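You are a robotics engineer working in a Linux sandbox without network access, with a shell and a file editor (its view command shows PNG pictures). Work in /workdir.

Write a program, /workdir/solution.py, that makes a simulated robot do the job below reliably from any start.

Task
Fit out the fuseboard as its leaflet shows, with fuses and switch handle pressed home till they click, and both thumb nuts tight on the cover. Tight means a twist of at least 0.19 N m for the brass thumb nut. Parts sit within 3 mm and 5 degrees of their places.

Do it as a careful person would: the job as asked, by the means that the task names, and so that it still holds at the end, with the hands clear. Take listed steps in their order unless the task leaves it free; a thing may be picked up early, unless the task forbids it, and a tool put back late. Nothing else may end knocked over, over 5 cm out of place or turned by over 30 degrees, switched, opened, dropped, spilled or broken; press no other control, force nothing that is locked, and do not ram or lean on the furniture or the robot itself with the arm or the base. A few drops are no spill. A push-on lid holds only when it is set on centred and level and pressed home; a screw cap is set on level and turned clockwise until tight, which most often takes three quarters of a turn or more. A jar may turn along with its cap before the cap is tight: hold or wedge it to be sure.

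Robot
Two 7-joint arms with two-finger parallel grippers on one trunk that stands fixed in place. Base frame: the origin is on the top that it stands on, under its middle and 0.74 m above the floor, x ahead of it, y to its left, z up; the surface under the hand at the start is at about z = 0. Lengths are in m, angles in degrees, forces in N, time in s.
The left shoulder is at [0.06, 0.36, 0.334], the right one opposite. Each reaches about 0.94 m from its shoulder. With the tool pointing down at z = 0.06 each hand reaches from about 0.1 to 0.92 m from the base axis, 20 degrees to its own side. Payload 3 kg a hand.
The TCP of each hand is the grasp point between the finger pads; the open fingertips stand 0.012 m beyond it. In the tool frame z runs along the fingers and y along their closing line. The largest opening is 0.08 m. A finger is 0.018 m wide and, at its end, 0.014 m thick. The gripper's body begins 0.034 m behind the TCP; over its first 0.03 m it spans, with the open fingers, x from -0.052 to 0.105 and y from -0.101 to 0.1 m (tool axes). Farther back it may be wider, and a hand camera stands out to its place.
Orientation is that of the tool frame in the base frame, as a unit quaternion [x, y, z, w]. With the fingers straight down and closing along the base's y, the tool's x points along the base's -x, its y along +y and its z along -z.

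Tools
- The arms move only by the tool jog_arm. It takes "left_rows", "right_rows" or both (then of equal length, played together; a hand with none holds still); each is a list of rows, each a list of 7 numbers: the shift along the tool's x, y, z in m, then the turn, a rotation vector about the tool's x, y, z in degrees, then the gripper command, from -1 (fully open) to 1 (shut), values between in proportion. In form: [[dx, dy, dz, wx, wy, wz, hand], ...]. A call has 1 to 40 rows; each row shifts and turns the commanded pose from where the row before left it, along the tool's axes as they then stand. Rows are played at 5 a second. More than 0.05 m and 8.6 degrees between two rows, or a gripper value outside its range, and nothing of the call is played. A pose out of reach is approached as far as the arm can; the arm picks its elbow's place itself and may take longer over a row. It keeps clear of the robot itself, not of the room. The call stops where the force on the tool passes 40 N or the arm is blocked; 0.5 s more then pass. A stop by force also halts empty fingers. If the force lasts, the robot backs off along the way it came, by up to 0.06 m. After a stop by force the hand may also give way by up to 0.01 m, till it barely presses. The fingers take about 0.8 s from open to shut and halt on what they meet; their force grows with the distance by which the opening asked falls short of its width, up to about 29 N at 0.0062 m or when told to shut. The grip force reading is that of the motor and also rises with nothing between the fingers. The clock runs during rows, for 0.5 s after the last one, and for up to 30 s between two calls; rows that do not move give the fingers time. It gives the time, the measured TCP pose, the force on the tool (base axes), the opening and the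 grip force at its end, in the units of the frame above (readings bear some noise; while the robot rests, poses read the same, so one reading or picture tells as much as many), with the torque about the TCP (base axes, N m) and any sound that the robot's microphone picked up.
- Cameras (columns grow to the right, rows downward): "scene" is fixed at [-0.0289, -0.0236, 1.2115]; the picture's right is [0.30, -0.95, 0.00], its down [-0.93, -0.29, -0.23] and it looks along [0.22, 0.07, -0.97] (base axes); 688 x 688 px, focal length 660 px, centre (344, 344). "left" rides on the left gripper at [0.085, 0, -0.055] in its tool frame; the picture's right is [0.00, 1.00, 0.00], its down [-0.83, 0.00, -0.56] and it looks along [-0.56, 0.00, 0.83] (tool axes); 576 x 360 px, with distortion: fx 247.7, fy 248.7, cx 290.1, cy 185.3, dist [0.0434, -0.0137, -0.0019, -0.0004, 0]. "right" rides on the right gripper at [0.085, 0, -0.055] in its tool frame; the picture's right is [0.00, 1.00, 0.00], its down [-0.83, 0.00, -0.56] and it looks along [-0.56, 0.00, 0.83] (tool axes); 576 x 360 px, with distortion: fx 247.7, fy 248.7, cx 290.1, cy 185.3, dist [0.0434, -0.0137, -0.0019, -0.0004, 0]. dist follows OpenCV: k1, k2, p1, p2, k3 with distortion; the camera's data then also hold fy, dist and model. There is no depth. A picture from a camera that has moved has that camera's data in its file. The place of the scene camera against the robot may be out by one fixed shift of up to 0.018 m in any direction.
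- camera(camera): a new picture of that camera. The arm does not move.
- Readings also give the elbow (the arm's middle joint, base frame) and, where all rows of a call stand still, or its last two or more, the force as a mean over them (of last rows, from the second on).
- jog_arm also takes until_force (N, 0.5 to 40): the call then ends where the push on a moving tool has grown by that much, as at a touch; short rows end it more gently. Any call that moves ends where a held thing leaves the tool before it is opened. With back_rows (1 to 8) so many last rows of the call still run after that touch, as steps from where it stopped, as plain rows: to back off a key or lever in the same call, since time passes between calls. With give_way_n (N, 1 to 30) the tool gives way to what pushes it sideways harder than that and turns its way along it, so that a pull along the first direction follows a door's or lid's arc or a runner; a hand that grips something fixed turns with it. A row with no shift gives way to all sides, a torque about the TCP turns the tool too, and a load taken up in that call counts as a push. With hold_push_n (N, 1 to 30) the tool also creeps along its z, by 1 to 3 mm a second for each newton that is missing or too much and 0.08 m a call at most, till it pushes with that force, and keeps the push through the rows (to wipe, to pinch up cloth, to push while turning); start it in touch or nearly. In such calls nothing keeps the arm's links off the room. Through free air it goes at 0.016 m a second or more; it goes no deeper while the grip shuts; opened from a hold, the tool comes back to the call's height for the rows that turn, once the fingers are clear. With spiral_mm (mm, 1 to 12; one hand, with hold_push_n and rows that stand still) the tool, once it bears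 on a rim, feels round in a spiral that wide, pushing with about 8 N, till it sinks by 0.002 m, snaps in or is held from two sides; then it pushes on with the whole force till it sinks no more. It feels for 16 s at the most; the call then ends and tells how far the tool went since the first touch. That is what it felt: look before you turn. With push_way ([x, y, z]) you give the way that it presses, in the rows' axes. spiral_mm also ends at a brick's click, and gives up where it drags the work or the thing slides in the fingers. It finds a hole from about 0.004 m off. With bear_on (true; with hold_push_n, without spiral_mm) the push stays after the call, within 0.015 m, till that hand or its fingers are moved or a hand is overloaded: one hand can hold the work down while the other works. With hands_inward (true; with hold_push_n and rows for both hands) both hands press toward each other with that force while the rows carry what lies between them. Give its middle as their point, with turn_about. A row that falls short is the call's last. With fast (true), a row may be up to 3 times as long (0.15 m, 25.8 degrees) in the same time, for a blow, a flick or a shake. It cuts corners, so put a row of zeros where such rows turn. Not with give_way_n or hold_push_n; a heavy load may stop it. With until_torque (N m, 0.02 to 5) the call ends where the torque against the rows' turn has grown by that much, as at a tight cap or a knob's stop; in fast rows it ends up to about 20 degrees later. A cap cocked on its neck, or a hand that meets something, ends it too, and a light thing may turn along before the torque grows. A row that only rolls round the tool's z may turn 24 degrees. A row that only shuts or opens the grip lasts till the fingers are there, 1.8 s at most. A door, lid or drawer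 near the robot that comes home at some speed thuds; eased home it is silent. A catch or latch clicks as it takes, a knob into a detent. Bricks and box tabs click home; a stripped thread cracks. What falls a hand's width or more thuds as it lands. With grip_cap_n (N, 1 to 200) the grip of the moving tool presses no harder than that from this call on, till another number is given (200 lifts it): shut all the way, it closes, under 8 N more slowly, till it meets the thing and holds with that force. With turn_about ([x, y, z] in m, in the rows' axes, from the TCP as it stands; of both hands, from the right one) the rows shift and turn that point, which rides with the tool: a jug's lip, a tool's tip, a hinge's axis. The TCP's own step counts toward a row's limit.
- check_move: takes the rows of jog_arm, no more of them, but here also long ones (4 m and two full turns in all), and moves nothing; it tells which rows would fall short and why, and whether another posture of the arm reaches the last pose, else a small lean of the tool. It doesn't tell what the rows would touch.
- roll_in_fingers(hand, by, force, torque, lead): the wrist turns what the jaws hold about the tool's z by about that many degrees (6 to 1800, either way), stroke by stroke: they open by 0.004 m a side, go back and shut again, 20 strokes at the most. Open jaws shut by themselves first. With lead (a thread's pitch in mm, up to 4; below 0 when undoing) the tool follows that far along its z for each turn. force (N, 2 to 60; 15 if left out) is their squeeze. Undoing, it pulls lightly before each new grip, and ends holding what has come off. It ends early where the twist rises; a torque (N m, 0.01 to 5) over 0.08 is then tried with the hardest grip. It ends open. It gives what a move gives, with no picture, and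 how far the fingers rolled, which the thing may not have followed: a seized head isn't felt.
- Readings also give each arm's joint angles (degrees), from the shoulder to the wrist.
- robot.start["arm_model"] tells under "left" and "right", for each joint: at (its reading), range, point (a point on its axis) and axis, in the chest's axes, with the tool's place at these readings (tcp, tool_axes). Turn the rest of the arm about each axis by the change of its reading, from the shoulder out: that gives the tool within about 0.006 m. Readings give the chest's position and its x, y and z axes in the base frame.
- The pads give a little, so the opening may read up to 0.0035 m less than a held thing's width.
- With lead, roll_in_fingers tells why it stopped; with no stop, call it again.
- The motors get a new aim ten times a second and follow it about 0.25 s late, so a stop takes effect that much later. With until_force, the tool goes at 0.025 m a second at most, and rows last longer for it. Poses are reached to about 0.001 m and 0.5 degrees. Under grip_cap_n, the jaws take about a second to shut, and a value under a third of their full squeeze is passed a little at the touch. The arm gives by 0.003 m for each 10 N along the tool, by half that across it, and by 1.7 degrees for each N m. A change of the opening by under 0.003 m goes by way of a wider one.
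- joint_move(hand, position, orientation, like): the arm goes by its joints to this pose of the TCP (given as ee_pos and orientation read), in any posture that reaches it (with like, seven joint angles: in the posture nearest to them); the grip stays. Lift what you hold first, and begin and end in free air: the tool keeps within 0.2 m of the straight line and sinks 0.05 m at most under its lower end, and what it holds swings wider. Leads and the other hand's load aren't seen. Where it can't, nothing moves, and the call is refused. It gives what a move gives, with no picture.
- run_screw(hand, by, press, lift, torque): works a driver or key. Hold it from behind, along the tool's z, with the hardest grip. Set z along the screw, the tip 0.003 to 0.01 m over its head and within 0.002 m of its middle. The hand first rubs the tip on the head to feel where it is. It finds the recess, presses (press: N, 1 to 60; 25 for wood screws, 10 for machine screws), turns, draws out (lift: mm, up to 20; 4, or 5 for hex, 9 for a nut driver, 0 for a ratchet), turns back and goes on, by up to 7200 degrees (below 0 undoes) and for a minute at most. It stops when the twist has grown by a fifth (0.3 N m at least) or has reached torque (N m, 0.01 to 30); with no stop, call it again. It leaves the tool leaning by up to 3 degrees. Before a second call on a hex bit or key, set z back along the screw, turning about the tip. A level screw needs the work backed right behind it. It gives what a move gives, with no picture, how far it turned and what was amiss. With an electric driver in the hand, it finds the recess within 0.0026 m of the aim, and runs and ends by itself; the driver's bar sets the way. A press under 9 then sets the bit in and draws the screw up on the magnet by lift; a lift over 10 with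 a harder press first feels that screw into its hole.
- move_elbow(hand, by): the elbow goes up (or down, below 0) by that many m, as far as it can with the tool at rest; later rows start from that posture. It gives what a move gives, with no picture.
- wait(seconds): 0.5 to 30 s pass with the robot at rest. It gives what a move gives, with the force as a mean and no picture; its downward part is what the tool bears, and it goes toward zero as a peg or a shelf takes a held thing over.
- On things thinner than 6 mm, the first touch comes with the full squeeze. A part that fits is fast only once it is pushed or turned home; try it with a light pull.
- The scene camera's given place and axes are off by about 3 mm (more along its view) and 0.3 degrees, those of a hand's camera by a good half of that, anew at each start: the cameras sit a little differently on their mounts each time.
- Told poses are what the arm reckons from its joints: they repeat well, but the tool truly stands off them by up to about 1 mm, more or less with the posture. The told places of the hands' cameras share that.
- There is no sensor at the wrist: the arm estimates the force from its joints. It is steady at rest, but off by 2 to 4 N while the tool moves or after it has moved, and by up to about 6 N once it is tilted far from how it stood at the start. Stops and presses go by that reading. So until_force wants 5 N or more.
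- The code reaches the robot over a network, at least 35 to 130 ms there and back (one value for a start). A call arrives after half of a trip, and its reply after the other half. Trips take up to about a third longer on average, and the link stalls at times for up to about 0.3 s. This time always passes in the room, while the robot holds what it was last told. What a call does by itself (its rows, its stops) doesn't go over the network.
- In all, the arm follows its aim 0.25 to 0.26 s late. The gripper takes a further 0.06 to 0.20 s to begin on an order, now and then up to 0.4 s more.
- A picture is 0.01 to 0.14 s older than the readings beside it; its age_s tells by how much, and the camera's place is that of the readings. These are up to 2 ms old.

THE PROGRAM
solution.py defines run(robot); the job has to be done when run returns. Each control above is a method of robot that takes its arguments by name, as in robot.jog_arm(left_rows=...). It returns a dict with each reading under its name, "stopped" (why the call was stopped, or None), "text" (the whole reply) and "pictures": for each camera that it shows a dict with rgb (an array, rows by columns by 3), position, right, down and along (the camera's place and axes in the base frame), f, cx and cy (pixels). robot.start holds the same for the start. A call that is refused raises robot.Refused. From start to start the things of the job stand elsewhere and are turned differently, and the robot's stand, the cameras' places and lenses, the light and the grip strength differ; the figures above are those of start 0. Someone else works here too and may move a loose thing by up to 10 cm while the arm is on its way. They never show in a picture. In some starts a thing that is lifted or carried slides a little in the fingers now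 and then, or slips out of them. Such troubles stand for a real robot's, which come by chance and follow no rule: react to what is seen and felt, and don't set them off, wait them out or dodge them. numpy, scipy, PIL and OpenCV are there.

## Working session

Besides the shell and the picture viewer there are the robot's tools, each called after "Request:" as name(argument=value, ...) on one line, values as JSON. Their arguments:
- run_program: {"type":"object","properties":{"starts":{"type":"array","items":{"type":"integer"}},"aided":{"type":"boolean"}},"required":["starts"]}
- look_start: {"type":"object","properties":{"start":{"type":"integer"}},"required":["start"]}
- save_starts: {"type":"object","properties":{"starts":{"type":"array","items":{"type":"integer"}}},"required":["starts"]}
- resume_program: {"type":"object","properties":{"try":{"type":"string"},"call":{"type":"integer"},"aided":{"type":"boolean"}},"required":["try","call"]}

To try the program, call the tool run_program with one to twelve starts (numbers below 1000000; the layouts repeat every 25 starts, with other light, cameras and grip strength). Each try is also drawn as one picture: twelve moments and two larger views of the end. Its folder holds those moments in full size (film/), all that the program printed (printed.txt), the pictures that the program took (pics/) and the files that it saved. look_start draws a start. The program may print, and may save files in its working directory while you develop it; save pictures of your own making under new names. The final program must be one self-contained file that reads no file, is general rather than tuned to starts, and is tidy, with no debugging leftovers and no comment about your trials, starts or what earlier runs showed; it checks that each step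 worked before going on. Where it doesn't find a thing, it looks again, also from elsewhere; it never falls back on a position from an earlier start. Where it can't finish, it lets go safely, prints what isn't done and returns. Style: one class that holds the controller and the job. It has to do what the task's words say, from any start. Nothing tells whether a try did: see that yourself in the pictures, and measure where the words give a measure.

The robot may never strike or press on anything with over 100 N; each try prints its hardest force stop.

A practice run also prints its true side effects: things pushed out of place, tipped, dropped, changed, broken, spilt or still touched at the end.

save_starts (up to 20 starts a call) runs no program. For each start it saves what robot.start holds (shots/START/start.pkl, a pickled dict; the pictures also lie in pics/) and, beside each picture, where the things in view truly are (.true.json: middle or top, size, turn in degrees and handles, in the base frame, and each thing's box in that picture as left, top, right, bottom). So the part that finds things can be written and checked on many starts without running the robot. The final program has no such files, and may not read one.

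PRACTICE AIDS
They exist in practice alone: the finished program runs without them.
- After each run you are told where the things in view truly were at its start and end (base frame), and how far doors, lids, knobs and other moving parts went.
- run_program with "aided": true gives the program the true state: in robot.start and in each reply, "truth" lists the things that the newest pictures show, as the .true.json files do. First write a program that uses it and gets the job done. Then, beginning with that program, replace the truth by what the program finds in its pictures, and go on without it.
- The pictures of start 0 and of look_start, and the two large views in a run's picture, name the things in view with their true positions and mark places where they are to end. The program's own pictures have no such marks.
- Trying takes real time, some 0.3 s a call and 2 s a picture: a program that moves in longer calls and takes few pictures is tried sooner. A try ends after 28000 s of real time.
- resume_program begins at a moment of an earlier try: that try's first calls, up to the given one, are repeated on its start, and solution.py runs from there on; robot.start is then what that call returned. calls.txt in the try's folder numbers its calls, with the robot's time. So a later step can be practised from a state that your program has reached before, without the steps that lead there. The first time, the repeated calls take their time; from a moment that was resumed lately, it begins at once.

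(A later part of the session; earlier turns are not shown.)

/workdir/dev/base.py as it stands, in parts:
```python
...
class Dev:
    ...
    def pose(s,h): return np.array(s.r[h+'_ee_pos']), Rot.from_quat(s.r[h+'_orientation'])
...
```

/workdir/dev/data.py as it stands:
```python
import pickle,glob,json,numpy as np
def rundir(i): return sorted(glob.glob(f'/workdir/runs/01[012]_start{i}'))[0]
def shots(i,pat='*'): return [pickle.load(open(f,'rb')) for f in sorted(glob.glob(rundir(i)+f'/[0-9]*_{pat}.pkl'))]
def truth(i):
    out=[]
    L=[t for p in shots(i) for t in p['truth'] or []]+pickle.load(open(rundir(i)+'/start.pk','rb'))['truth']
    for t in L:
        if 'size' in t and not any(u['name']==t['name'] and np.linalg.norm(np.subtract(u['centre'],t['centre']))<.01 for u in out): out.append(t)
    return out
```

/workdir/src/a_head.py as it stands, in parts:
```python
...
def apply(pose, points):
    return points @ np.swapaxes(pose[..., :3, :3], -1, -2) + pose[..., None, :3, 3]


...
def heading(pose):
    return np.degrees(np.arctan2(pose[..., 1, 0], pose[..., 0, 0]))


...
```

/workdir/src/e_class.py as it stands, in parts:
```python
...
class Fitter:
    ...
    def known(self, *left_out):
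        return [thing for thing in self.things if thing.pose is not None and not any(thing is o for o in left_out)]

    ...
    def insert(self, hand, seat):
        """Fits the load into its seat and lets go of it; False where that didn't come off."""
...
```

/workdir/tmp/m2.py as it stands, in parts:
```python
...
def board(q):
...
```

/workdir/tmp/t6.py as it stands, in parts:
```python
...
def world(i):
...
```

```bash
cd /workdir && cat src/c_see.py src/d_find.py
```

```text
# ---------------------------------------------------------------- pictures

def make_view(picture, tool, mount, screens):
    """A picture made ready for measuring; screens are the robot's boxes.

    The mount keeps what is known of its camera: the shifts of its told place from the tool's, the error of
    its seat on the hand, and the colour in which it shows the table.
    """
    axes = Rotation.from_matrix(np.column_stack([picture["right"], picture["down"], picture["along"]]))
    mount.shifts.append(picture["position"] - (tool @ CAMERA_MOUNT)[:3, 3])
    told = frame(axes.as_matrix(), picture["position"] - np.median(mount.shifts, axis=0))
    lens = np.array([[picture["f"], 0, picture["cx"] - 0.5], [0, picture["fy"], picture["cy"] - 0.5], [0, 0, 1]])
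    view = SimpleNamespace(told=told, tool=told @ inverse(CAMERA_MOUNT), mount=mount, screens=screens, lens=lens,
                           bend=np.array(picture["dist"], float), extent=np.array(picture["rgb"].shape[1::-1]) - 1)
    image = cv2.GaussianBlur(picture["rgb"].astype(np.float32), (0, 0), 0.6) + 1
    grid = np.mgrid[4:view.extent[0]:8, 4:view.extent[1]:8].reshape(2, -1).T
    floor = on_level(view, grid, 0.0)
    greys = sample(image, grid[(floor[:, 0] > 0) & (floor[:, 0] < 0.6) & in_sight(view, floor)])
    greys = greys[np.ptp(greys, axis=1) < 0.25 * greys.max(1, initial=0)]
    if len(greys) > 150:
        mount.table = np.median(greys[:, 1]) * np.median(greys / greys[:, 1:2], axis=0)
    view.image = image / mount.table.astype(np.float32)
    view.hsv = cv2.cvtColor(cv2.GaussianBlur(view.image, (0, 0), 0.7), cv2.COLOR_RGB2HSV)
    view.glare, view.paints = image[..., :2].min(2) > 240, {}
    return view


def paint_map(view, paint):
    """How well each pixel has this paint, from 0 to 1."""
    if paint not in view.paints:
        hue, width, saturations, values = PAINTS[paint]
        h, s, v = cv2.split(view.hsv)
        if paint == "white":
            window = 2 * int(0.04 * view.lens[0, 0] / max(view.told[2, 3], 0.1)) + 1
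            v = v / np.maximum(cv2.medianBlur(np.uint8(np.minimum(v, 2.5) * 100), window) / 100, 0.85)
        margins = [(width - abs((h - hue + 180) % 360 - 180)) / 5, (v / values[0] - 1) * 4, (1 - v / values[1]) * 4]
        margins += [side * (s - bound) / min(0.12, abs(bound) / 2) for side, bound in zip((1, -1), saturations)]
        match = np.clip(np.min(margins, axis=0) + 0.5, 0, 1).astype(np.float32)
        if paint == "brass":
            reach = int(0.03 * view.lens[0, 0] / max(view.told[2, 3], 0.15))
            match = np.maximum(match, view.glare * cv2.dilate(cv2.erode(match, None), np.ones((reach, reach))))
        view.paints[paint] = match
    return view.paints[paint]


def sample(image, pixels):
    flat = pixels.reshape(-1, 2).astype(np.float32)
    rows = np.resize(flat, (len(flat) // 256 + 1, 256, 2))
    values = cv2.remap(image, rows, None, cv2.INTER_LINEAR, borderMode=cv2.BORDER_REPLICATE)
    return values.reshape((-1,) + image.shape[2:])[:len(flat)].reshape(pixels.shape[:-1] + image.shape[2:])


def camera_pose(view):
    return view.told @ view.mount.error


def project(view, points):
    camera = camera_pose(view)
    local = (points - camera[:3, 3]) @ camera[:3, :3]
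    x, y = np.clip(local[..., :2] / np.maximum(local[..., 2:], 1e-6), -1.4, 1.4).T
    k1, k2, p1, p2, k3 = view.bend
    square = x * x + y * y
    scale = 1 + square * (k1 + square * (k2 + square * k3)) + 2 * (p1 * y + p2 * x)
    return np.stack([x * scale + p2 * square, y * scale + p1 * square]).T * np.diag(view.lens)[:2] + view.lens[:2, 2]


def on_level(view, pixels, height):
    """Where the pixels' rays come down to this height."""
    flat = cv2.undistortPoints(np.array(pixels, float).reshape(-1, 1, 2), view.lens, view.bend)[:, 0]
    camera = camera_pose(view)
    rays = np.column_stack([flat, np.ones(len(flat))]) @ camera[:3, :3].T
    return camera[:3, 3] + rays * ((height - camera[2, 3]) / np.minimum(rays[:, 2:], -0.02))


def crossings(eye, points, boxes):
    """For each box and point: where the line from the eye (0) to the point (1) enters it; infinite if nowhere."""
    back = inverse(boxes[:, :4])
    start = apply(back, eye[None])
    way = apply(back, points) - start
    way[abs(way) < 1e-9] = 1e-9
    half = (boxes[:, 4, :3] + 0.8 * boxes[:, 4, 3:] - 0.2 * MM)[:, None] * np.sign(way)
    near, far = ((-half - start) / way).max(2), ((half - start) / way).min(2)
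    return np.where((near < far) & (near > 0), near, np.inf)


def in_sight(view, points, screens=NOTHING):
    """Which points are in the picture and neither behind the robot nor behind the screens."""
    pixels = project(view, points)
    seen = ((pixels > 3) & (pixels < view.extent - 3)).all(1)
    if seen.any():
        eye, boxes = camera_pose(view)[:3, 3], np.concatenate([view.screens, screens])
        middle = points[seen].mean(0)
        spread = np.linalg.norm(points[seen] - middle, axis=1).max()
        along = np.clip((boxes[:, :3, 3] - eye) @ (middle - eye) / np.sum((middle - eye) ** 2), 0, 1)
        aside = np.linalg.norm(boxes[:, :3, 3] - eye - along[:, None] * (middle - eye), axis=1)
        boxes = boxes[aside < spread + np.linalg.norm(boxes[:, 4, :3], axis=1) + 1.4 * boxes[:, 4, 3]]
        seen[seen] = (crossings(eye, points[seen], boxes) > 1).all(0)
    return seen


def outline(view, shape, pose, screens, tops_only=False):
    """The shape's edges that should show in the picture, and which of them bound its paint."""
    eye = apply(inverse(pose), camera_pose(view)[None, :3, 3])[0]
    facing = np.einsum("nij,nj->ni", shape.normals, eye - shape.points) > 0
    upward = facing & (shape.normals @ pose[2, :3] > 0.7)
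    border, top = facing[:, 0] != facing[:, 1], upward[:, 0] != upward[:, 1]
    index = np.flatnonzero(border | top | shape.sharp & facing[:, 0])
    entries = crossings(eye, shape.points[index], shape.boxes)
    entries[np.arange(len(shape.boxes))[:, None] == shape.owners[index]] = np.inf
    free = (entries > 1).all(0)
    index, alone = index[free], np.isinf(entries[shape.coloured][:, free]).all(0)
    points = apply(pose, shape.points[index])
    seen = in_sight(view, points, screens)
    share = shape.lengths[index][seen].sum() / shape.lengths[index].sum()
    index, points, alone = index[seen], points[seen], alone[seen]
    steps = np.stack([0 * points, shape.tangents[index], unit(shape.outward[index])]) @ pose[:3, :3].T * 0.1 * MM
    if tops_only:
        top = top[index] & (points[:, 2] > apply(pose, shape.corners)[:, 2].max() - 8 * MM)
        steps[2, top, 2] = 0
    pixels, along, outward = project(view, points + steps)
    normals = unit((along - pixels)[:, ::-1] * [1, -1])
    normals *= np.where(((outward - pixels) * normals).sum(1, keepdims=True) < 0, -1, 1)
    bounds = shape.painted[index] & (shape.marked[index] | (top if tops_only else border[index] & alone))
    return SimpleNamespace(
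        points=points, pixels=pixels, normals=normals, share=share, bounds=bounds,
        lengths=shape.lengths[index] * np.linalg.norm(along - pixels, axis=1) / (0.1 * MM),
        crisp=(border | shape.sharp)[index])


def nearest_edges(view, edges, reach):
    """How far along its normal each edge really lies, in pixels, and how plainly it shows there (0 to 1)."""
    steps = np.arange(-reach - 1, reach + 1.01, 0.5)
    sideways = np.array([-1, 0, 1])[:, None, None] * edges.normals[:, ::-1] * [1, -1]
    strip = sample(view.image, (edges.pixels + sideways)[:, :, None] + steps[:, None] * edges.normals[:, None])
    profile = strip.mean(0)
    across = np.linalg.norm(profile[:, 2:] - profile[:, :-2], axis=2)
    along = np.linalg.norm(strip[2] - strip[0], axis=2)[:, 2:-2] / 2
    before, peak, after = across[:, :-2], across[:, 1:-1], across[:, 2:]
    plain = np.maximum(peak - along, 0) * (peak >= before) * (peak > after)
    best = (np.sqrt(plain) * np.exp(-(steps[2:-2] / reach) ** 2)).argmax(1)
    before, peak, after, plain = (a[np.arange(len(best)), best] for a in (before, peak, after, plain))
    offset = steps[best + 2] + np.clip(0.25 * (before - after) / np.minimum(before - 2 * peak + after, -1e-6), -1, 1)
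    return offset, plain ** 2 / (plain ** 2 + 0.06 ** 2)


def fit_together(views, bodies, reaches, mount_slack=1e-6, axes=np.eye(3)):
    """Moves bodies onto the pictures' edges, and with mount_slack the cameras on their mounts too.

    A body is a shape, its pose, its slack and the boxes that may hide it. A slack says how far it may be
    off: three shifts in mm and three turns in degrees, along the given axes. Gives the bodies' new poses.
    """
    shapes, poses, slacks, screens = map(list, zip(*bodies))
    mounts = list({id(view.mount): view.mount for view in views}.values())
    prior = (np.array(slacks + [np.ones(6) * mount_slack] * len(mounts)) * np.repeat([MM, np.radians(1)], 3)).ravel()
    total = np.zeros(len(prior))
    for reach in reaches:
        pivots = [frame(axes, apply(pose, shape.centre[None])[0]) for shape, pose in zip(shapes, poses)]
        rates, errors, weights = [], [], []
        for view, k in product(views, range(len(bodies))):
            edges = outline(view, shapes[k], poses[k], screens[k])
            offset, plain = nearest_edges(view, edges, reach)
            camera = camera_pose(view)
            local = apply(inverse(camera), edges.points)
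            pull = np.column_stack([edges.normals, -(edges.normals * local[:, :2]).sum(1) / local[:, 2]])
            pull *= view.lens[0, 0] / local[:, 2:]
            own = pull @ camera[:3, :3].T @ axes
            rate = np.zeros((len(pull), len(prior) // 6, 6))
            rate[:, k] = np.hstack([own, np.cross(apply(inverse(pivots[k]), edges.points), own)])
            rate[:, len(bodies) + [mount is view.mount for mount in mounts].index(True)] = -np.hstack(
                [pull, np.cross(local, pull)])
            rates.append(rate.reshape(-1, len(prior)) * prior)
            errors.append(offset)
            weights.append(plain * edges.lengths * np.where(edges.crisp, 0.5, 0.2))
        rates, errors, weights = np.vstack(rates), np.concatenate(errors), np.concatenate(weights)
        step = np.zeros(len(prior))
        for softness in np.array([1, 0.5, 0.3, 0.25]) * reach:
            weighted = rates.T * weights / (1 + ((errors - rates @ step) / softness) ** 2) ** 2
            step = np.linalg.solve(weighted @ rates + np.eye(len(prior)), weighted @ errors - total)
        total += step
        changes = [twist(change) for change in (step * prior).reshape(-1, 6)]
        poses = [pivot @ change @ inverse(pivot) @ pose for pivot, change, pose in zip(pivots, changes, poses)]
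        for mount, change in zip(mounts, changes[len(bodies):]):
            mount.error = mount.error @ change
    return poses


def fit_edges(views, shape, pose, slack, screens, reaches=(4, 3, 2, 2), axes=np.eye(3)):
    return fit_together(views, [(shape, pose, slack, screens)], reaches, axes=axes)[0]


def paint_match(view, edges, paint, shifts=np.zeros((1, 2))):
    """For each shift of the outline: how far the paint lies just inside it and not just outside."""
    pixels, normals, lengths = edges.pixels[edges.bounds], edges.normals[edges.bounds], edges.lengths[edges.bounds]
    if len(pixels) == 0:
        return np.zeros(len(shifts))
    gap = max(1.5, 2 * MM * view.lens[0, 0] / np.linalg.norm(edges.points.mean(0) - view.told[:3, 3]))
    inside, outside = sample(paint_map(view, paint),
                             pixels + np.array([-gap, gap])[:, None, None, None] * normals + shifts[:, None])
    return (inside - outside) @ lengths / lengths.sum()


def edge_match(view, edges):
    """How much of the outline lies on edges in the picture."""
    offset, plain = nearest_edges(view, edges, 2)
    return plain / (1 + offset ** 4) @ edges.lengths / (edges.lengths.sum() + 1e-9)


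def agreement(views, thing, pose, screens):
    """How well the pictures show the thing at this pose (0 to 1), and how much of it they show at all."""
    scores, shares = [0.0], [1e-6]
    for view in views:
        edges = outline(view, thing.shape, pose, screens, thing.paint == "white")
        if edges.share > 0.2:
            score = edge_match(view, edges)
            if thing.paint:
                score = np.sqrt(score * max(paint_match(view, edges, thing.paint)[0], 0))
            scores.append(score)
            shares.append(edges.share ** 2)
    return np.average(scores, weights=shares), sum(shares)


def sweep(views, kind):
    """The pose on the table at which a large thing's patches best match all pictures, seen from above."""
    cell, origin = 5 * MM, np.array([-0.1, -0.9])
    grid = np.mgrid[0:200, 0:360].transpose(1, 2, 0) * cell + origin
    maps = {}
    for paint, height in {patch[:2] for patch in PATCHES[kind]}:
        points = np.column_stack([grid.reshape(-1, 2), np.full(grid.size // 2, height * MM)])
        total, count = np.zeros(len(points)), np.zeros(len(points))
        for view in views:
            seen = in_sight(view, points)
            total[seen] += sample(paint_map(view, paint), project(view, points[seen]))
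            count += seen
        maps[paint, height] = (total / np.maximum(count, 1)).reshape(grid.shape[:2]).astype(np.float32)
    found = []
    for yaw in np.arange(0.0, 360, 4):
        local = np.mgrid[-55:56, -55:56].transpose(1, 2, 0) * cell / MM @ turn("z", yaw)[:2, :2]
        score = 0
        for paint, height, xs, ys, weight in PATCHES[kind]:
            depth = np.minimum(local - [xs[0], ys[0]], [xs[1], ys[1]] - local).min(2)
            kernel = np.clip(depth * MM / cell + 0.5, 0, 1)
            score = score + cv2.filter2D(maps[paint, height], -1, kernel * weight / kernel.sum(),
                                         borderType=cv2.BORDER_CONSTANT)
        found.append((score.max(), shift(*grid.reshape(-1, 2)[score.argmax()]) @ turn("z", yaw)))
    return max(found, key=lambda entry: entry[0])


# ---------------------------------------------------------------- finding things

def boxes_of(things):
    return np.concatenate([np.zeros((0, 5, 4))] + [moved(thing.pose, thing.shape.boxes) for thing in things])


def centre_of(thing, pose=None):
    return apply(thing.pose if pose is None else pose, thing.shape.centre[None])[0]


def blobs(view, paint):
    """The pixels in the middle of those patches of a paint that could be a small part, or two."""
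    mask = cv2.medianBlur((paint_map(view, paint) > 0.5).astype(np.uint8), 3)
    _, labels, stats, _ = cv2.connectedComponentsWithStats(mask)
    found = []
    for label in 1 + np.flatnonzero(stats[1:, cv2.CC_STAT_AREA] > 25):
        pixels = np.argwhere(labels == label)[:, ::-1]
        middle = pixels.mean(0)
        point = on_level(view, middle, 0.02)
        area = len(pixels) * (apply(inverse(camera_pose(view)), point)[0, 2] / view.lens[0, 0] / MM) ** 2
        if 120 < area < 7000 and -0.06 < point[0, 0] < 0.85 and abs(point[0, 1]) < 1:
            spreads, ways = np.linalg.eigh(np.cov(pixels.T))
            found += [middle + side * np.sqrt(spreads[1]) * ways[:, 1] for side in ((0, 1, -1) if area > 3000 else (0,))]
    return found


def levels_under(view, pixel, thing, fixtures):
    """The heights on which a part at this pixel could stand, on the table or a large thing; none for the label."""
    levels = []
    for fixture in fixtures:
        if fixture.kind == "board" and thing.paint == "white":
            point = apply(inverse(fixture.pose), on_level(view, pixel, DOTS[0, 2] * MM))[0]
            if abs(point[0]) < 0.16 and abs(point[1] + 0.0435) < 0.01:
                return []
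        for level in LEVELS.get(fixture.kind, ()):
            point = apply(inverse(fixture.pose), on_level(view, pixel, level * MM + thing.shape.centre[2]))[0]
            if (abs(point[:2]) < fixture.shape.size[:2] / 2).all():
                levels.append(level * MM + fixture.pose[2, 3])
    point = on_level(view, pixel, thing.shape.centre[2])
    solid_things = boxes_of([fixture for fixture in fixtures if fixture.kind != "cover"])
    return levels + [0.0] * bool(in_sight(view, point, solid_things)[0])


def guesses(view, pixel, thing, levels):
    """For each way that the part can lie at this pixel, the pose whose outline suits the paint best."""
    shape, found = thing.shape, []
    for level, rest in product(levels, shape.rests):
        height = level + centre_of(thing, rest)[2]
        centre = on_level(view, pixel, height)[0]
        size = view.lens[0, 0] / np.linalg.norm(centre - view.told[:3, 3])
        shifts = np.mgrid[-4:5, -4:5].reshape(2, -1).T * size * (3.5 if thing.paint == "white" else 2.5) * MM
        trials = []
        for yaw in np.arange(0.0, max(shape.spin, 1) if abs(rest[2, 2]) > 0.9 else 360, 18):
            turned = turn("z", yaw) @ rest
            turned = shift(*-centre_of(thing, turned)) @ turned
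            edges = outline(view, shape, shift(*centre) @ turned, NOTHING, thing.paint == "white")
            scores = paint_match(view, edges, thing.paint, shifts) * min(1, edges.share / 0.7)
            trials.append((scores.max(), pixel + shifts[scores.argmax()], turned))
        score, middle, turned = max(trials, key=lambda trial: trial[0])
        found.append((score, shift(*on_level(view, middle, height)[0]) @ turned))
    return found


def settle(views, thing, pose, screens):
    """Fits a thing that lies about at this pose; gives how well the pictures agree, and the fitted pose."""
    views = [view for view in views if in_sight(view, apply(pose, thing.shape.corners[::5])).any()]
    if not views:
        return 0.0, pose
    aloft = apply(pose, thing.shape.corners)[:, 2].min() > 4 * MM
    slack = [5, 5, 3, 4, 4, 8] if aloft else [5, 5, 0.4, 0.05, 0.05, 8]
    if thing.shape.spin == 0 and abs(pose[2, 2]) > 0.9:
        slack[5] = 0.01
    pose = fit_edges(views, thing.shape, pose, slack, screens)
    score, share = agreement(views, thing, pose, screens)
    return score * min(1, 0.5 + 0.5 * share, 0.95 + 0.02 * share) - 0.04 * (lean(pose) > 30) - 0.03 * aloft, pose


def find_parts(views, wanted, known, hunches=()):
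    """Gives a pose to each wanted small part that the pictures show; a hunch is a score, a thing and a pose."""
    fixtures = [thing for thing in known if thing.kind in PATCHES]
    screens = boxes_of([thing for thing in known if thing.kind != "cover"])
    supports = np.concatenate([boxes_of(known), TABLE])
    sorts = {(thing.kind, thing.paint): thing for thing in wanted}
    taken = [centre_of(thing) for thing in known if thing.kind not in PATCHES]
    candidates = list(hunches)
    for view, paint in product(views, sorted({thing.paint for thing in wanted})):
        for pixel in blobs(view, paint):
            explained = taken + [centre_of(thing, pose) for score, thing, pose in candidates if score > 0.75]
            if any(np.linalg.norm(on_level(view, pixel, point[2]) - point) < 0.014 for point in explained):
                continue
            rough = [(score, thing, pose) for thing in sorts.values() if thing.paint == paint
                     for score, pose in guesses(view, pixel, thing, levels_under(view, pixel, thing, fixtures))]
            rough.sort(key=lambda entry: -entry[0])
            for score, thing, pose in rough[:5]:
                if score > max(0.3, 0.6 * rough[0][0]):
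                    score, pose = settle(views, thing, pose, screens)
                    gap = clearance(moved(pose, thing.shape.boxes), supports)
                    candidates.append((score - 0.2 * (gap < -7 * MM or gap > 5 * MM), thing, pose))
    for score, sort, pose in sorted(candidates, key=lambda entry: -entry[0]):
        free = [thing for thing in wanted if thing.pose is None and (thing.kind, thing.paint) == (sort.kind, sort.paint)]
        centre = centre_of(sort, pose)
        if free and score > GOOD_MATCH and all(np.linalg.norm(centre - point) > 0.021 for point in taken):
            thing = min(free, key=lambda thing: thing is not sort)
            thing.pose, thing.score = pose, score
            taken.append(centre)
    return candidates


def read_label(views, board):
    """The colour that the board's label gives for each way; None while a dot has not been in sight."""
    order = []
    for dot in apply(board.pose, DOTS * MM):
        showing = [view for view in views if in_sight(view, dot[None], boxes_of([board]))[0]]
        if not showing:
            return None
        view = min(showing, key=lambda view: np.linalg.norm(view.told[:3, 3] - dot))
        pixels = project(view, dot + rim(1.5, 1.5, 1.5, 0))
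        hue, saturation, _ = cv2.cvtColor(sample(view.image, pixels).mean(0)[None, None], cv2.COLOR_RGB2HSV)[0, 0]
        order.append("white" if saturation < 0.25 else min(
            ("red", "yellow", "green", "blue"), key=lambda paint: abs((PAINTS[paint][0] - hue + 180) % 360 - 180)))
    return order


def shading(view, pixels):
    """How the brightness changes within pairs of pixels, as a unit vector to compare with others."""
    ends = np.log(sample(view.image, pixels).sum(-1) + 0.2)
    return unit(np.tanh(4 * (ends[..., 0] - ends[..., 1])))


def surface_of(view, shape, pose):
    """Pairs of neighbouring points on the faces that a thing shows, and the shading that it has there."""
    eye, pixels = camera_pose(view)[:3, 3], project(view, apply(pose, shape.corners))
    low, high = np.maximum(pixels.min(0), 0), np.minimum(pixels.max(0), view.extent)
    grid = np.mgrid[low[0]:high[0]:2, low[1]:high[1]:2].transpose(1, 2, 0)
    rays = np.column_stack([cv2.undistortPoints(grid.reshape(-1, 1, 2), view.lens, view.bend)[:, 0],
                            np.ones(grid.size // 2)]) @ camera_pose(view)[:3, :3].T
    depths = np.minimum(crossings(eye, eye + rays, moved(pose, shape.boxes[shape.coloured])).min(0), 1)
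    points = eye + rays * depths[:, None]
    shown = ((depths < 1) & in_sight(view, points)).reshape(grid.shape[:2])
    index = np.where(cv2.erode(shown.astype(np.uint8), np.ones((5, 5))), np.arange(shown.size).reshape(shown.shape), -1)
    pairs = np.hstack([[index[1:].ravel(), index[:-1].ravel()], [index[:, 1:].ravel(), index[:, :-1].ravel()]]).T
    points = points[pairs[pairs.min(1) >= 0]]
    return SimpleNamespace(points=apply(inverse(pose), points), shading=shading(view, project(view, points)))


def fit_hold(view, shape, hold):
    """Where a thing sits in the fingers, given about where, and how it is turned."""
    return inverse(view.tool) @ fit_edges([view], shape, view.tool @ hold, [1, 0.5, 1, 0.02, 0.02, 0.02], NOTHING,
                                          (4, 3, 2, 2), view.tool[:3, :3])


def slide_in_fingers(view, thing):
    """How a held thing has slid and swung since its surface was noted, and how well that explains the picture."""
    swings = [0, *np.outer([2, 4, 7, 11, 16, 24], [1, -1]).ravel()]
    x, z, swing = np.array(list(product(range(-12, 13), range(-8, 17), swings))).T
    tool, slides = view.tool, shift(x * MM, 0, z * MM) @ turn("y", swing)
    edges = outline(view, thing.shape, tool @ thing.hold, NOTHING)
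    pixels = project(view, apply(tool @ slides @ inverse(tool), edges.points))
    inner, outer = (sample(view.image, pixels + side * edges.normals) for side in (-1.5, 1.5))
    contrast = ((inner - outer) ** 2).sum(-1) * ((pixels > 0) & (pixels < view.extent)).all(-1)
    scores = np.average(contrast / (contrast + 0.15 ** 2), 1, edges.lengths * (1 + edges.bounds))
    scores += 0.04 * (swing == 0) + 0.04 * (abs(x) + abs(z) + abs(swing) == 0) - 0.003 * np.hypot(x, z)
    likely = np.argsort(-scores - (swing == 0) * (np.hypot(x, z) < 1.5))[:250]
    points = apply(tool @ slides[likely] @ thing.hold, thing.surface.points.reshape(-1, 3))
    alike = shading(view, project(view, points).reshape(len(likely), -1, 2, 2)) @ thing.surface.shading
    best = (scores[likely] + alike).argmax()
    return slides[likely[best]], alike[best]


# ---------------------------------------------------------------- grasps

def crowding(gaps):
    """The cost of a hand that comes so near to something."""
    return np.where(gaps < 2.4 * MM, np.inf, 2 * np.maximum(1 - gaps / (8 * MM), 0) ** 2)


def grasps_on(shape, pose, pitch, makeshift):
    """For each line along which the fingers can close on a thing: tool poses, their costs and the thing's width.

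    Makeshift grasps use the spare grips too, and may close askew, so that the thing turns into line with the
    fingers: span is the opening that clears it before that, and holds say where it is in the fingers afterwards.
    """
    is_round, own = shape.spin == 0, moved(pose, shape.boxes)
    for grip in shape.grips:
        block, (half_x, half_y, half_z) = pose @ grip.pose, grip.half
        closing, width = block[:3, 1], 2 * half_y * MM
        if abs(closing[2]) > (0.14 if is_round else 0.3) or grip.spare and not makeshift:
            continue
        down = unit(closing[2] * closing - [0, 0, 1])
        tool = frame(np.column_stack([np.cross(closing, down), closing, down]), block[:3, 3]) @ turn("y", pitch)
        across, along = np.mgrid[-9:10:1.5, -18:4:1.5].reshape(2, -1) * MM
        tools = tool @ shift(across, 0, along)
        x, z = np.mgrid[-1:1:21j, -1:1:13j].reshape(2, -1) * [[4 if is_round else min(half_x, 20) - 1], [half_z - 0.5]]
        face = apply(inverse(tools) @ block, np.column_stack([x, 0 * x, z]) * MM) / MM
        touched = (abs(face[..., 0]) <= 9) & (abs(face[..., 2] - 3) <= 9)
        area = touched.mean(1) * np.ptp(z) * (20 if is_round else np.ptp(x))
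        off_centre = touched @ x / np.maximum(touched.sum(1), 1)
        costs = 2 * (1 - np.minimum(area, 220) / 220) + (off_centre / 5) ** 2 + (across / (15 * MM)) ** 2 + grip.spare
        hand = hand_boxes(width)
        costs += crowding(np.minimum(clearance(moved(tools, hand[4:]), own),
                                     clearance(moved(tools, hand[:4]), own[grip.jutting]) + 1.5 * MM))
        usable = (area > 60) & np.isfinite(costs)
        tools, costs = tools[usable], costs[usable]
        for skew in (0, 12, -12, 24, -24, 36, -36) if makeshift and not is_round else (0,):
            radians = np.radians(abs(skew))
            span = width / np.cos(radians) + np.tan(radians) * (0.018 + 0.0003 * abs(pitch))
            if usable.any() and span < 0.07:
                turned = frame(turn("z", skew)[:3, :3] @ tools[:, :3, :3], tools[:, :3, 3])
                tight = clearance(moved(turned, hand_boxes(span + 0.005)), own) < 1 * MM if skew else False
                yield SimpleNamespace(tools=turned, holds=inverse(tools) @ pose, width=width, span=span,
                                      costs=np.where(tight, np.inf, costs + (skew != 0) + abs(skew) / 20))
```

```bash
cd /workdir && cat tmp/t6.py; cat tmp/ed.py; cat dev/tail.py; cat build.py; ls; ls shots | head -40; ls runs
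```

```text
import sys; sys.path.insert(0,'dev')
from lib import *
exec(open('src/e_class.py').read())
def world(i):
    st=pickle.load(open(f'shots/{i}/start.pkl','rb')); f=Fitter(SimpleNamespace(start=st)); f.unseen=NOTHING
    for k,p,pose in pickle.load(open(f'tmp/world{i}.pkl','rb')):
        t=[t for t in f.things if t.kind==k][0] if k in PATCHES else f.add(k,p); t.pose=pose
    if i==13: [t for t in f.things if t.kind=='carrier' and lean(t.pose)>170][0].pose=shift(.056,.197)@turn('z',[t for t in truth(13) if abs(t['centre'][0]-.056)<.002][0]['yaw'])
    f.readings=dict(st)
    f.table=ConvexHull(np.vstack([apply(t.pose,t.shape.corners)[:,:2] for t in f.known()]))
    for h in HANDS: f.readings[h+'_joint angles']=np.degrees(f.parked[h])
    return f
def steps():
    return [(k,c,shift(x*MM,0,SEATS[k][0]*MM)) for k in('shield','carrier') for c,x in zip(ORDER,WAYS)]+[('handle','orange',shift(.13,0,.0705)),('cover','brown',shift(-.03,0,.0585))]+[('nut','brass',shift(x*MM,0,.1143)) for x in STUDS]
def descr(d):
    sk=angle(d.pick.pose@d.hold,d.thing.pose)
    return '%s%.0f'%(d.hand[0],180-lean(d.pick.pose))+('' if d.direct else '>%.0f w%.0f'%(180-lean(d.target@inverse(d.hold)),d.width*1e3))+(' skew%.0f'%sk)*int(sk>1)+('!%.0f'%d.cost)*int(d.cost>3.5)+(' q5=%.0f'%np.degrees(d.pick.posture[4]))*int(abs(d.pick.posture[4])>1.5)
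if __name__=='__main__':
  for i in map(int,sys.argv[1:]):
    f=world(i); s='%2d'%i; t0=time.time(); worst=0
    for k,c,seat in steps():
        ts=sorted([t for t in f.things if t.kind==k and t.paint==c and t.seat is None],key=lambda t:lean(t.pose)>20)
        for n in range(4):
            t1=time.time(); d=f.plan_next_move(ts,seat); worst=max(worst,time.time()-t1); t=d.thing if d else ts[0]
            if d is None: s+=' [%s %s (%.2f,%.2f) lean %.0f FAIL]'%(c,k,*t.pose[:2,3],lean(t.pose)); break
            for h in HANDS: f.readings[h+'_joint angles']=np.degrees(d.pick.posture if h==d.hand else f.parked[h])
            if d.direct: s+=' '+descr(d); break
            s+=' [%s %s (%.2f,%.2f) l%.0f: %s to (%.2f,%.2f) l%.0f]'%(c[0],k[:2],*t.pose[:2,3],lean(t.pose),descr(d),*d.target[:2,3],lean(d.target)); t.pose=d.target
        t.seat=seat; t.pose=f.board.pose@seat
    print(s,'%.0fs/%.0f'%(time.time()-t0,worst),flush=True)
def sub(f,a,b,n=1):
    f='/workdir/src/'+f if '/' not in f else f
    s=open(f).read(); assert s.count(a)>=1,(f,a[:70]); open(f,'w').write(s.replace(a,b) if n==0 else s.replace(a,b,n))
def method(name,new,f='/workdir/src/e_class.py',ind='    '):
    "replace a def (up to the next def/comment at the same level)"
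    import re
    s=open(f).read(); m=re.search(r'^%sdef %s\(.*?(?=^%s(def |# ----)|^(def|class) |^# ----|^[A-Z]|\Z)'%(ind,name,ind),s,re.S|re.M); assert m,name
    old=m.group(0); tail=old[len(old.rstrip('\n')):]
    open(f,'w').write(s[:m.start()]+(new.strip('\n')+tail if new.strip() else '')+s[m.end():])
def func(name,new,f): method(name,new,'/workdir/src/'+f,'')


# ================================================================ DEV ONLY
import os, pickle, time, traceback, functools, base64, zlib
np.set_printoptions(precision=4, suppress=True, linewidth=200)
_LOG = open("log.txt", "w")
_S = SimpleNamespace(n=0, depth=0, last=None, truth=None)
def L(*a):
    print("  " * _S.depth + " ".join(str(x) for x in a), file=_LOG, flush=True)
def P(pose):
    if pose is None: return "None"
    return "(%.1f %.1f %.1f y%.1f l%.1f)" % (*pose[:3, 3] * 1e3, heading(pose), lean(pose))
def show(v):
    if isinstance(v, np.ndarray) and v.shape == (4, 4): return P(v)
    if isinstance(v, np.ndarray): return str(v.round(3)) if v.size < 8 else "arr%s" % (v.shape,)
    if isinstance(v, SimpleNamespace):
        if hasattr(v, "kind"): return "<%s %s %s %.2f>" % (v.paint, v.kind, P(v.pose), v.score)
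        if hasattr(v, "pick"): return "<plan %s c%.1f pick%s hold%s open %.1f to%s>" % (v.hand + ("" if v.direct else "DETOUR"), v.cost, P(v.pick.pose), P(v.hold), v.opening * 1e3, P(v.target))
        if hasattr(v, "hover"): return "<way %s>" % P(v.pose)
        return "<ns>"
    if isinstance(v, (list, tuple)): return "[%s]" % (", ".join(map(show, v)) if len(v) < 4 else len(v))
    if isinstance(v, float): return "%.4g" % v
    return str(v)
class Logged:
    def __init__(s, robot):
        s._r = robot; s.start = robot.start; s.Refused = robot.Refused; _S.last = robot.start
    def __getattr__(s, name):
        def call(**k):
            try: r = getattr(s._r, name)(**k)
            except s.Refused as e:
                L("REFUSED", name, str(e)[:200], np.round(k.get("like", 0))); raise
            _S.n += 1
            if name == "camera":
                h = k["camera"]; d = dict(r["pictures"][h]); d["cam"] = h; d["truth"] = _S.truth = r.get("truth")
                d["read"] = {a: b for a, b in _S.last.items() if a not in ("pictures", "truth")}
                pickle.dump(d, open("p%04d.pkl" % _S.n, "wb")); L("#%d" % _S.n, "camera", h)
            elif name == "check_move":
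                if "every row" not in r["text"]: L("#%d" % _S.n, "check", r["text"][:200].replace("\n", " "))
            else:
                _S.last = r
                h = k.get("hand") or ("left" if "left_rows" in k else "right")
                pose = frame(Rotation.from_quat(r[h + "_orientation"]).as_matrix(), r[h + "_ee_pos"])
                L("#%d" % _S.n, "t%.0f" % r["clock"], name[:5], h[0], len(k.get(h + "_rows", [])) or "", "uf%s" % k["until_force"] if "until_force" in k else "", P(pose),
                  "F", r[h + "_wrist_force"], "Tz", r[h + "_wrist_torque"][2], "w%.1f" % (r[h + "_width"] * 1e3), "g%.0f" % r[h + "_finger_force"], *([np.round(r[h + "_joint angles"]).astype(int).tolist(), "off%.0f" % abs(np.subtract(r[h + "_joint angles"], k["like"])).max()] if "like" in k else []), *(["STOP", r["stopped"][:110]] if r["stopped"] else []), *(["HEARD", r["heard"]] if r.get("heard") else []))
            return r
        return call
def _trace(name, after=None):
    fn = getattr(Fitter, name)
    @functools.wraps(fn)
    def wrapped(self, *a, **k):
        L(">", name, *map(show, a)); _S.depth += 1; t = time.process_time()
        try: r = fn(self, *a, **k)
        finally: _S.depth -= 1
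        L("<", name, show(r), "%.1fs" % (time.process_time() - t) if time.process_time() - t > 1 else "", after(self, r, *a) if after else "")
        return r
    setattr(Fitter, name, wrapped)
def truth_err(thing, pose):
    c = centre_of(thing, pose)
    ts = [t for t in _S.truth or [] if "size" in t and thing.kind in t["name"]]
    if not ts: return ""
    t = min(ts, key=lambda t: np.linalg.norm(c - t["centre"]))
    return "TRUE err %s yaw %s tilt %s z %s" % (((c - t["centre"]) * 1e3).round(1), t.get("yaw"), t.get("tilt"), t.get("foot_top_z"))
def _things(self, r, *a):
    for t in self.things: L("   ", show(t), "seated" * (t.seat is not None))
    for h in HANDS: L("    mount", h, self.mounts[h].error[:3, 3] * 1e3, Rotation.from_matrix(self.mounts[h].error[:3, :3]).as_rotvec(degrees=True))
    return ""
def _load(self, r, hand):
    t = self.loads[hand]
    return "hold %s score %.2f %s" % (P(t.hold), t.score, truth_err(t, self.tool(hand) @ t.hold))
for _n, _a in dict(survey=_things, plan_next_move=None, feel_for_seat=None, feels_tight=None, free_nuts=None, way_to=None, fetch=None, set_down=None, put_aside=None, press_home=None, insert=None,
                   is_seated=lambda s, r, h, t, f: show(t) + truth_err(t, s.board.pose @ f), measure_load=_load,
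                   measure_board=lambda s, r, v: "score %.2f" % s.board.score, find_board_again=None, install=None, tighten=None, reach_for_nut=None, stand_clear=None).items():
    if hasattr(Fitter, _n): _trace(_n, _a)
_observe = Fitter.observe
def observe(self, views, *a, **k):
    before = [(t.pose, t.score) for t in self.things]; t0 = time.process_time()
    r = _observe(self, views, *a, **k)
    for t, (p, sc) in zip(self.things, before):
        if t.pose is not p:
            L("  obs", show(t), "" if p is None or t.pose is None else "moved %.1f %.1f" % (apart(p, t.pose) * 1e3, angle(p, t.pose)), "NEW" * (p is None), "LOST" * (t.pose is None))
    if time.process_time() - t0 > 1.5: L("  observe took %.1f" % (time.process_time() - t0))
    return r
Fitter.observe = observe
_look_round = Fitter.look_round
def look_round(self, *a):
    L("LOOKROUND"); return _look_round(self, *a)
Fitter.look_round = look_round
_travel = Fitter.travel
def travel(self, hand, goal):
    r = _travel(self, hand, goal)
    if not r: L("TRAVEL FAILED", hand, np.degrees(goal).round(0), "from", np.degrees(self.posture(hand)).round(0))
    return r
Fitter.travel = travel
def dump_state(self):
    d = {k: v for k, v in self.__dict__.items() if k not in ("robot", "readings", "memo")}
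    shapes = [t.shape for t in self.things]
    for t in self.things: t.shape = None
    pickle.dump(d, open("ck%04d.pkl" % _S.n, "wb"))
    for t, s in zip(self.things, shapes): t.shape = s
    L("CHECKPOINT", _S.n)
for _n in ("install", "tighten", "free_nuts"):
    def _ck(fn):
        def wrapped(self, *a, **k):
            dump_state(self); return fn(self, *a, **k)
        return wrapped
    if hasattr(Fitter, _n): setattr(Fitter, _n, _ck(getattr(Fitter, _n)))
def restore(robot, blob, n):
    f = Fitter.__new__(Fitter); f.__dict__.update(pickle.loads(zlib.decompress(base64.b64decode(blob))))
    f.robot, f.readings, f.memo = robot, robot.start, {}; _S.n = n
    for t in f.things: t.shape = SHAPES[t.kind]
    return f
_run = run
def run(robot):
    robot = Logged(robot); L(os.getcwd())
    try:
        if "experiment" in globals(): experiment(robot)
        elif "BLOB" in globals():
            f = restore(robot, BLOB, BLOB_N); f.work(); f.stand_clear(); print(f.to_do)
        else: _run(robot)
    except Exception:
        L(traceback.format_exc()); print(traceback.format_exc()[-700:])
    print("calls", _S.n, "clock", _S.last["clock"], "cpu %.0f" % time.process_time())
"""build.py [dev [extra.py] [ckNNNN.pkl]]"""
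import sys,glob,base64,zlib,re
s=''.join(open(f).read() for f in sorted(glob.glob('/workdir/src/*.py')))
if len(sys.argv)>1:
    s+=open('/workdir/dev/tail.py').read()
    for a in sys.argv[2:]:
        if a.endswith('.py'): s+='\n'+open(a).read()
        else: s+='\nBLOB=%r\nBLOB_N=%d\n'%(base64.b64encode(zlib.compress(open(a,'rb').read())),int(re.search(r'ck(\d+)',a)[1]))
compile(s,'s','exec'); open('/workdir/solution.py','w').write(s); print(len(s.splitlines()),'lines')
build.py
dev
pics
runs
shots
solution.py
src
start0
tmp
0
1
10
11
12
13
14
15
16
17
18
19
2
20
21
22
23
24
25
26
27
28
29
3
4
5
6
7
8
9
003_start4
004_start4
005_start4
006_start4
007_start13
008_start4
009_start4
010_start0
010_start1
010_start2
010_start4
010_start5
010_start6
011_start10
011_start11
011_start12
011_start13
011_start14
011_start15
011_start3
011_start7
011_start8
011_start9
012_start16
012_start17
012_start18
012_start19
012_start20
012_start21
012_start22
012_start23
012_start24
013_start0
014_start0
014_start3
015_start1
015_start3
016_start0
016_start3
016_start8
017_start3
018_start3
019_start19
020_start20
021_start0
021_start1
021_start20
022_start20
023_start0
023_start20
023_start5
023_start9
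024_start20
025_start20
026_start20
027_start27
027_start29
027_start33
027_start38
027_start42
```

```bash
cd /workdir && cp -r src tmp/src_bak5 && export OMP_NUM_THREADS=1 OPENBLAS_NUM_THREADS=1 && cat > tmp/t16.py <<'EOF'
import sys; sys.path.insert(0,'tmp')
from t6 import *
for i in range(25):
    f=world(i)
    pts=np.vstack([apply(t.pose,t.shape.corners) for t in f.known()])
    lf=[t for t in f.things if t.kind=='leaflet'][0]
    o=np.vstack([apply(t.pose,t.shape.corners) for t in f.known(lf)])
    print(i,'maxx %.3f'%pts[:,0].max(),'y %.2f %.2f'%(pts[:,1].min(),pts[:,1].max()),'| no leaflet: maxx %.3f y %.2f %.2f'%(o[:,0].max(),o[:,1].min(),o[:,1].max()),'leaflet (%.2f %.2f) h%.0f'%(*lf.pose[:2,3],heading(lf.pose)), 'board (%.2f %.2f) h%.0f'%(*f.board.pose[:2,3],heading(f.board.pose)))
EOF
python tmp/t16.py; cat dev/lib.py | head -60
```

```text
0 maxx 0.792 y -0.42 0.64 | no leaflet: maxx 0.568 y -0.42 0.64 leaflet (0.69 0.09) h-89 board (0.24 0.09) h-121
1 maxx 0.743 y -0.46 0.49 | no leaflet: maxx 0.551 y -0.46 0.49 leaflet (0.65 -0.00) h-90 board (0.29 -0.00) h-90
2 maxx 0.777 y -0.62 0.34 | no leaflet: maxx 0.550 y -0.62 0.34 leaflet (0.67 -0.30) h-92 board (0.34 -0.20) h-90
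3 maxx 0.797 y -0.47 0.56 | no leaflet: maxx 0.532 y -0.47 0.56 leaflet (0.70 0.10) h-91 board (0.28 -0.01) h-113
4 maxx 0.732 y -0.42 0.52 | no leaflet: maxx 0.638 y -0.42 0.52 leaflet (0.64 0.00) h-90 board (0.29 -0.02) h-88
5 maxx 0.794 y -0.32 0.60 | no leaflet: maxx 0.571 y -0.32 0.60 leaflet (0.70 0.10) h-90 board (0.34 0.12) h-90
6 maxx 0.792 y -0.30 0.72 | no leaflet: maxx 0.625 y -0.30 0.72 leaflet (0.69 0.21) h-90 board (0.35 0.20) h1
7 maxx 0.769 y -0.42 0.47 | no leaflet: maxx 0.587 y -0.42 0.47 leaflet (0.66 -0.06) h-87 board (0.33 0.01) h-92
8 maxx 0.791 y -0.37 0.62 | no leaflet: maxx 0.637 y -0.37 0.62 leaflet (0.69 0.14) h-90 board (0.33 0.15) h-87
9 maxx 0.797 y -0.27 0.77 | no leaflet: maxx 0.642 y -0.27 0.77 leaflet (0.69 0.20) h-88 board (0.31 0.18) h-96
10 maxx 0.792 y -0.34 0.68 | no leaflet: maxx 0.587 y -0.34 0.68 leaflet (0.70 0.08) h-90 board (0.39 0.09) h-8
11 maxx 0.794 y -0.64 0.47 | no leaflet: maxx 0.585 y -0.64 0.47 leaflet (0.70 -0.10) h-90 board (0.33 -0.12) h-91
12 maxx 0.800 y -0.48 0.54 | no leaflet: maxx 0.648 y -0.48 0.54 leaflet (0.70 -0.00) h-91 board (0.30 -0.02) h-87
13 maxx 0.717 y -0.52 0.49 | no leaflet: maxx 0.589 y -0.52 0.49 leaflet (0.62 -0.03) h-90 board (0.27 -0.06) h-93
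14 maxx 0.791 y -0.48 0.46 | no leaflet: maxx 0.532 y -0.48 0.46 leaflet (0.69 -0.14) h-89 board (0.28 -0.01) h1
15 maxx 0.793 y -0.57 0.42 | no leaflet: maxx 0.635 y -0.57 0.42 leaflet (0.69 -0.10) h-92 board (0.36 -0.10) h-88
16 maxx 0.780 y -0.55 0.40 | no leaflet: maxx 0.637 y -0.55 0.40 leaflet (0.66 -0.08) h-96 board (0.34 -0.09) h-88
17 maxx 0.791 y -0.28 0.59 | no leaflet: maxx 0.643 y -0.28 0.59 leaflet (0.69 0.13) h-89 board (0.32 0.11) h-97
18 maxx 0.795 y -0.26 0.76 | no leaflet: maxx 0.573 y -0.26 0.76 leaflet (0.70 0.22) h-90 board (0.35 0.19) h-90
19 maxx 0.787 y -0.49 0.45 | no leaflet: maxx 0.635 y -0.49 0.45 leaflet (0.67 -0.04) h-97 board (0.34 -0.10) h-90
20 maxx 0.727 y -0.49 0.50 | no leaflet: maxx 0.524 y -0.49 0.50 leaflet (0.63 0.03) h-91 board (0.29 -0.05) h-90
21 maxx 0.762 y -0.36 0.57 | no leaflet: maxx 0.663 y -0.36 0.57 leaflet (0.65 0.17) h-93 board (0.24 0.09) h-115
22 maxx 0.768 y -0.67 0.37 | no leaflet: maxx 0.546 y -0.67 0.37 leaflet (0.67 -0.21) h-90 board (0.28 -0.20) h101
23 maxx 0.773 y -0.61 0.29 | no leaflet: maxx 0.609 y -0.61 0.29 leaflet (0.67 -0.26) h-88 board (0.32 -0.08) h-179
24 maxx 0.801 y -0.60 0.29 | no leaflet: maxx 0.612 y -0.60 0.29 leaflet (0.70 -0.18) h-90 board (0.33 -0.19) h-87
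import sys,glob,time,pickle,numpy as np,cv2
sys.path.insert(0,'/workdir/dev')
from data import *
np.set_printoptions(precision=3,suppress=True,linewidth=170)
for _f in sorted(glob.glob('/workdir/src/[a-d]_*.py')): exec(compile(open(_f).read(),_f,'exec'))
def tool_of(r,h): return frame(Rotation.from_quat(r[h+'_orientation']).as_matrix(),r[h+'_ee_pos'])
def arms_of(st): return {h:arm_chain(st['arm_model'][h],np.array(st['chest position'])) for h in HANDS}
def new_mounts(): return {h:SimpleNamespace(shifts=[],error=np.eye(4),table=np.full(3,135.)) for h in HANDS}
def screens_of(arms,r,h):
    o=HANDS[h=='left']
    return np.concatenate([moved(tool_of(r,h),hand_boxes(r[h+'_width'])[:4]),moved(tool_of(r,o),hand_boxes(r[o+'_width'])),MAST]+[np.concatenate([arms[k].base,link_boxes(arms[k],np.radians(r[k+"_joint angles"])[None])[0][:5 if k==h else 7]]) for k in HANDS])
def views_of(i,pat='survey',mounts=None):
    arms=arms_of(pickle.load(open(rundir(i)+'/start.pk','rb'))); mounts=mounts or new_mounts()
    out=[]
    extra=[]
    if pat=='survey':
        st=pickle.load(open(f'/workdir/shots/{i}/start.pkl','rb')); extra=[dict(st['pictures'][h],cam=h,read=st) for h in HANDS]
    for p in shots(i,pat)+extra:
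        v=make_view(p,tool_of(p['read'],p['cam']),mounts[p['cam']],screens_of(arms,p['read'],p['cam'])); v.rgb=p['rgb']; v.hand=p['cam']; v.read=p['read']; out.append(v)
    return out,mounts
NO=np.zeros((0,5,4))
def draw(view,items,sc=1,screens=NO):
    im=cv2.resize(view.rgb[:,:,::-1].copy(),None,fx=sc,fy=sc,interpolation=cv2.INTER_CUBIC)
    for shape,pose in items:
        e=outline(view,shape,pose,screens)
        for u,b in zip(e.pixels,e.bounds): cv2.circle(im,tuple(np.round((u+.5)*sc-.5).astype(int)),int(sc>1.5),(0,255,0) if b else (255,0,255),-1)
    return im[::-1,::-1].copy()
def tile(ims,cols,out='/workdir/tmp/a.png'):
    ims=list(ims)
    while len(ims)%cols: ims.append(ims[0]*0)
    cv2.imwrite(out,np.vstack([np.hstack(ims[i:i+cols]) for i in range(0,len(ims),cols)]))
def mk(kind,paint=None,pose=None): return SimpleNamespace(kind=kind,paint=paint,shape=SHAPES[kind],pose=pose,score=0)
ORDER=['red','blue','white','green','white','yellow']
def kit(): return [mk('shield',c) for c in ORDER]+[mk('carrier',c) for c in ORDER]+[mk('handle','orange'),mk('nut','brass'),mk('nut','brass')]
def bigs(i,V):
    import os
    f=f'/workdir/tmp/big{i}.pkl'
    if not os.path.exists(f):
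        pickle.dump({k:fit_edges(V,SHAPES[k],sweep(V,k)[1],[10,10,.01,.01,.01,4],NO,(6,5,4,3,2)) for k in PATCHES},open(f,'wb'))
    return [mk(k,None,p) for k,p in pickle.load(open(f,'rb')).items()]
def tname(t):
    w=t['name'].split(); return (w[-1],{'handle':'orange'}.get(w[-1],w[0]))
def pic(run,n,mounts=None):
    import os
    d=glob.glob('/workdir/runs/'+run)[0]; p=pickle.load(open(f'{d}/p{n:04d}.pkl','rb'))
    cks=[f for f in sorted(glob.glob(d+'/ck*.pkl'))]; ck=pickle.load(open(([f for f in cks if int(f[-8:-4])<=n] or cks[:1])[-1],'rb'))
    for t in ck['things']: t.shape=SHAPES[t.kind]
    if not hasattr(ck['mounts']['left'],'shifts'): [setattr(m,'shifts',[]) for m in ck['mounts'].values()]
    v=make_view(p,tool_of(p['read'],p['cam']),ck['mounts'][p['cam']],screens_of(ck['arms'],p['read'],p['cam'])); v.rgb=p['rgb']; v.hand=p['cam']; v.read=p['read']; v.truth=p['truth']; v.ck=SimpleNamespace(**ck)
    return v
import re
def held_cases(run,most=2):
    "(picture number, kind, paint, planned hold, index of the measure since the pick)"
    out=[]; k=0; lines=open(glob.glob('/workdir/runs/'+run)[0]+'/log.txt').read().split('\n')
    for i,l in enumerate(lines):
        m=re.search(r'> fetch <(\w+) (\w+) .*hold\((\S+) (\S+) (\S+) y(\S+) l([\d.]+)\)',l)
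        if m:
            paint,kind=m[1],m[2]; x,y,z,yw,ln=map(float,m.groups()[2:]); k=0
            c=[shift(x*MM,y*MM,z*MM)@turn('y',s*ln)@turn('z',a) for s in(1,-1) for a in(0,90,180,270)]
            c=[h for h in c if abs((heading(h)-yw+180)%360-180)<10]; hold=min(c,key=lambda h:np.linalg.norm(np.cross(unit(h[:3,3]),h[:3,2])))
```

View /workdir/start0/pics/000_scene.png

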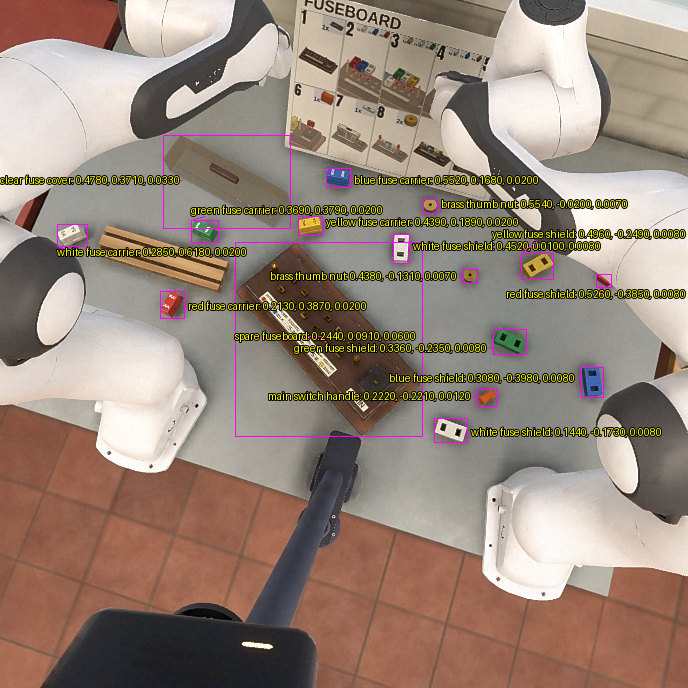

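```bash
cd /workdir && ls runs/027_start38 | grep -v '^p0\|^ck' ; ls runs/027_start38/film | head -20
```

```text
calls.txt
film
film.png
log.txt
pics
printed.txt
solution.py
00_0s.png
01_35s.png
02_81s.png
03_161s.png
04_230s.png
05_286s.png
06_396s.png
07_497s.png
08_684s.png
09_936s.png
10_1040s.png
11_1200s.png
```

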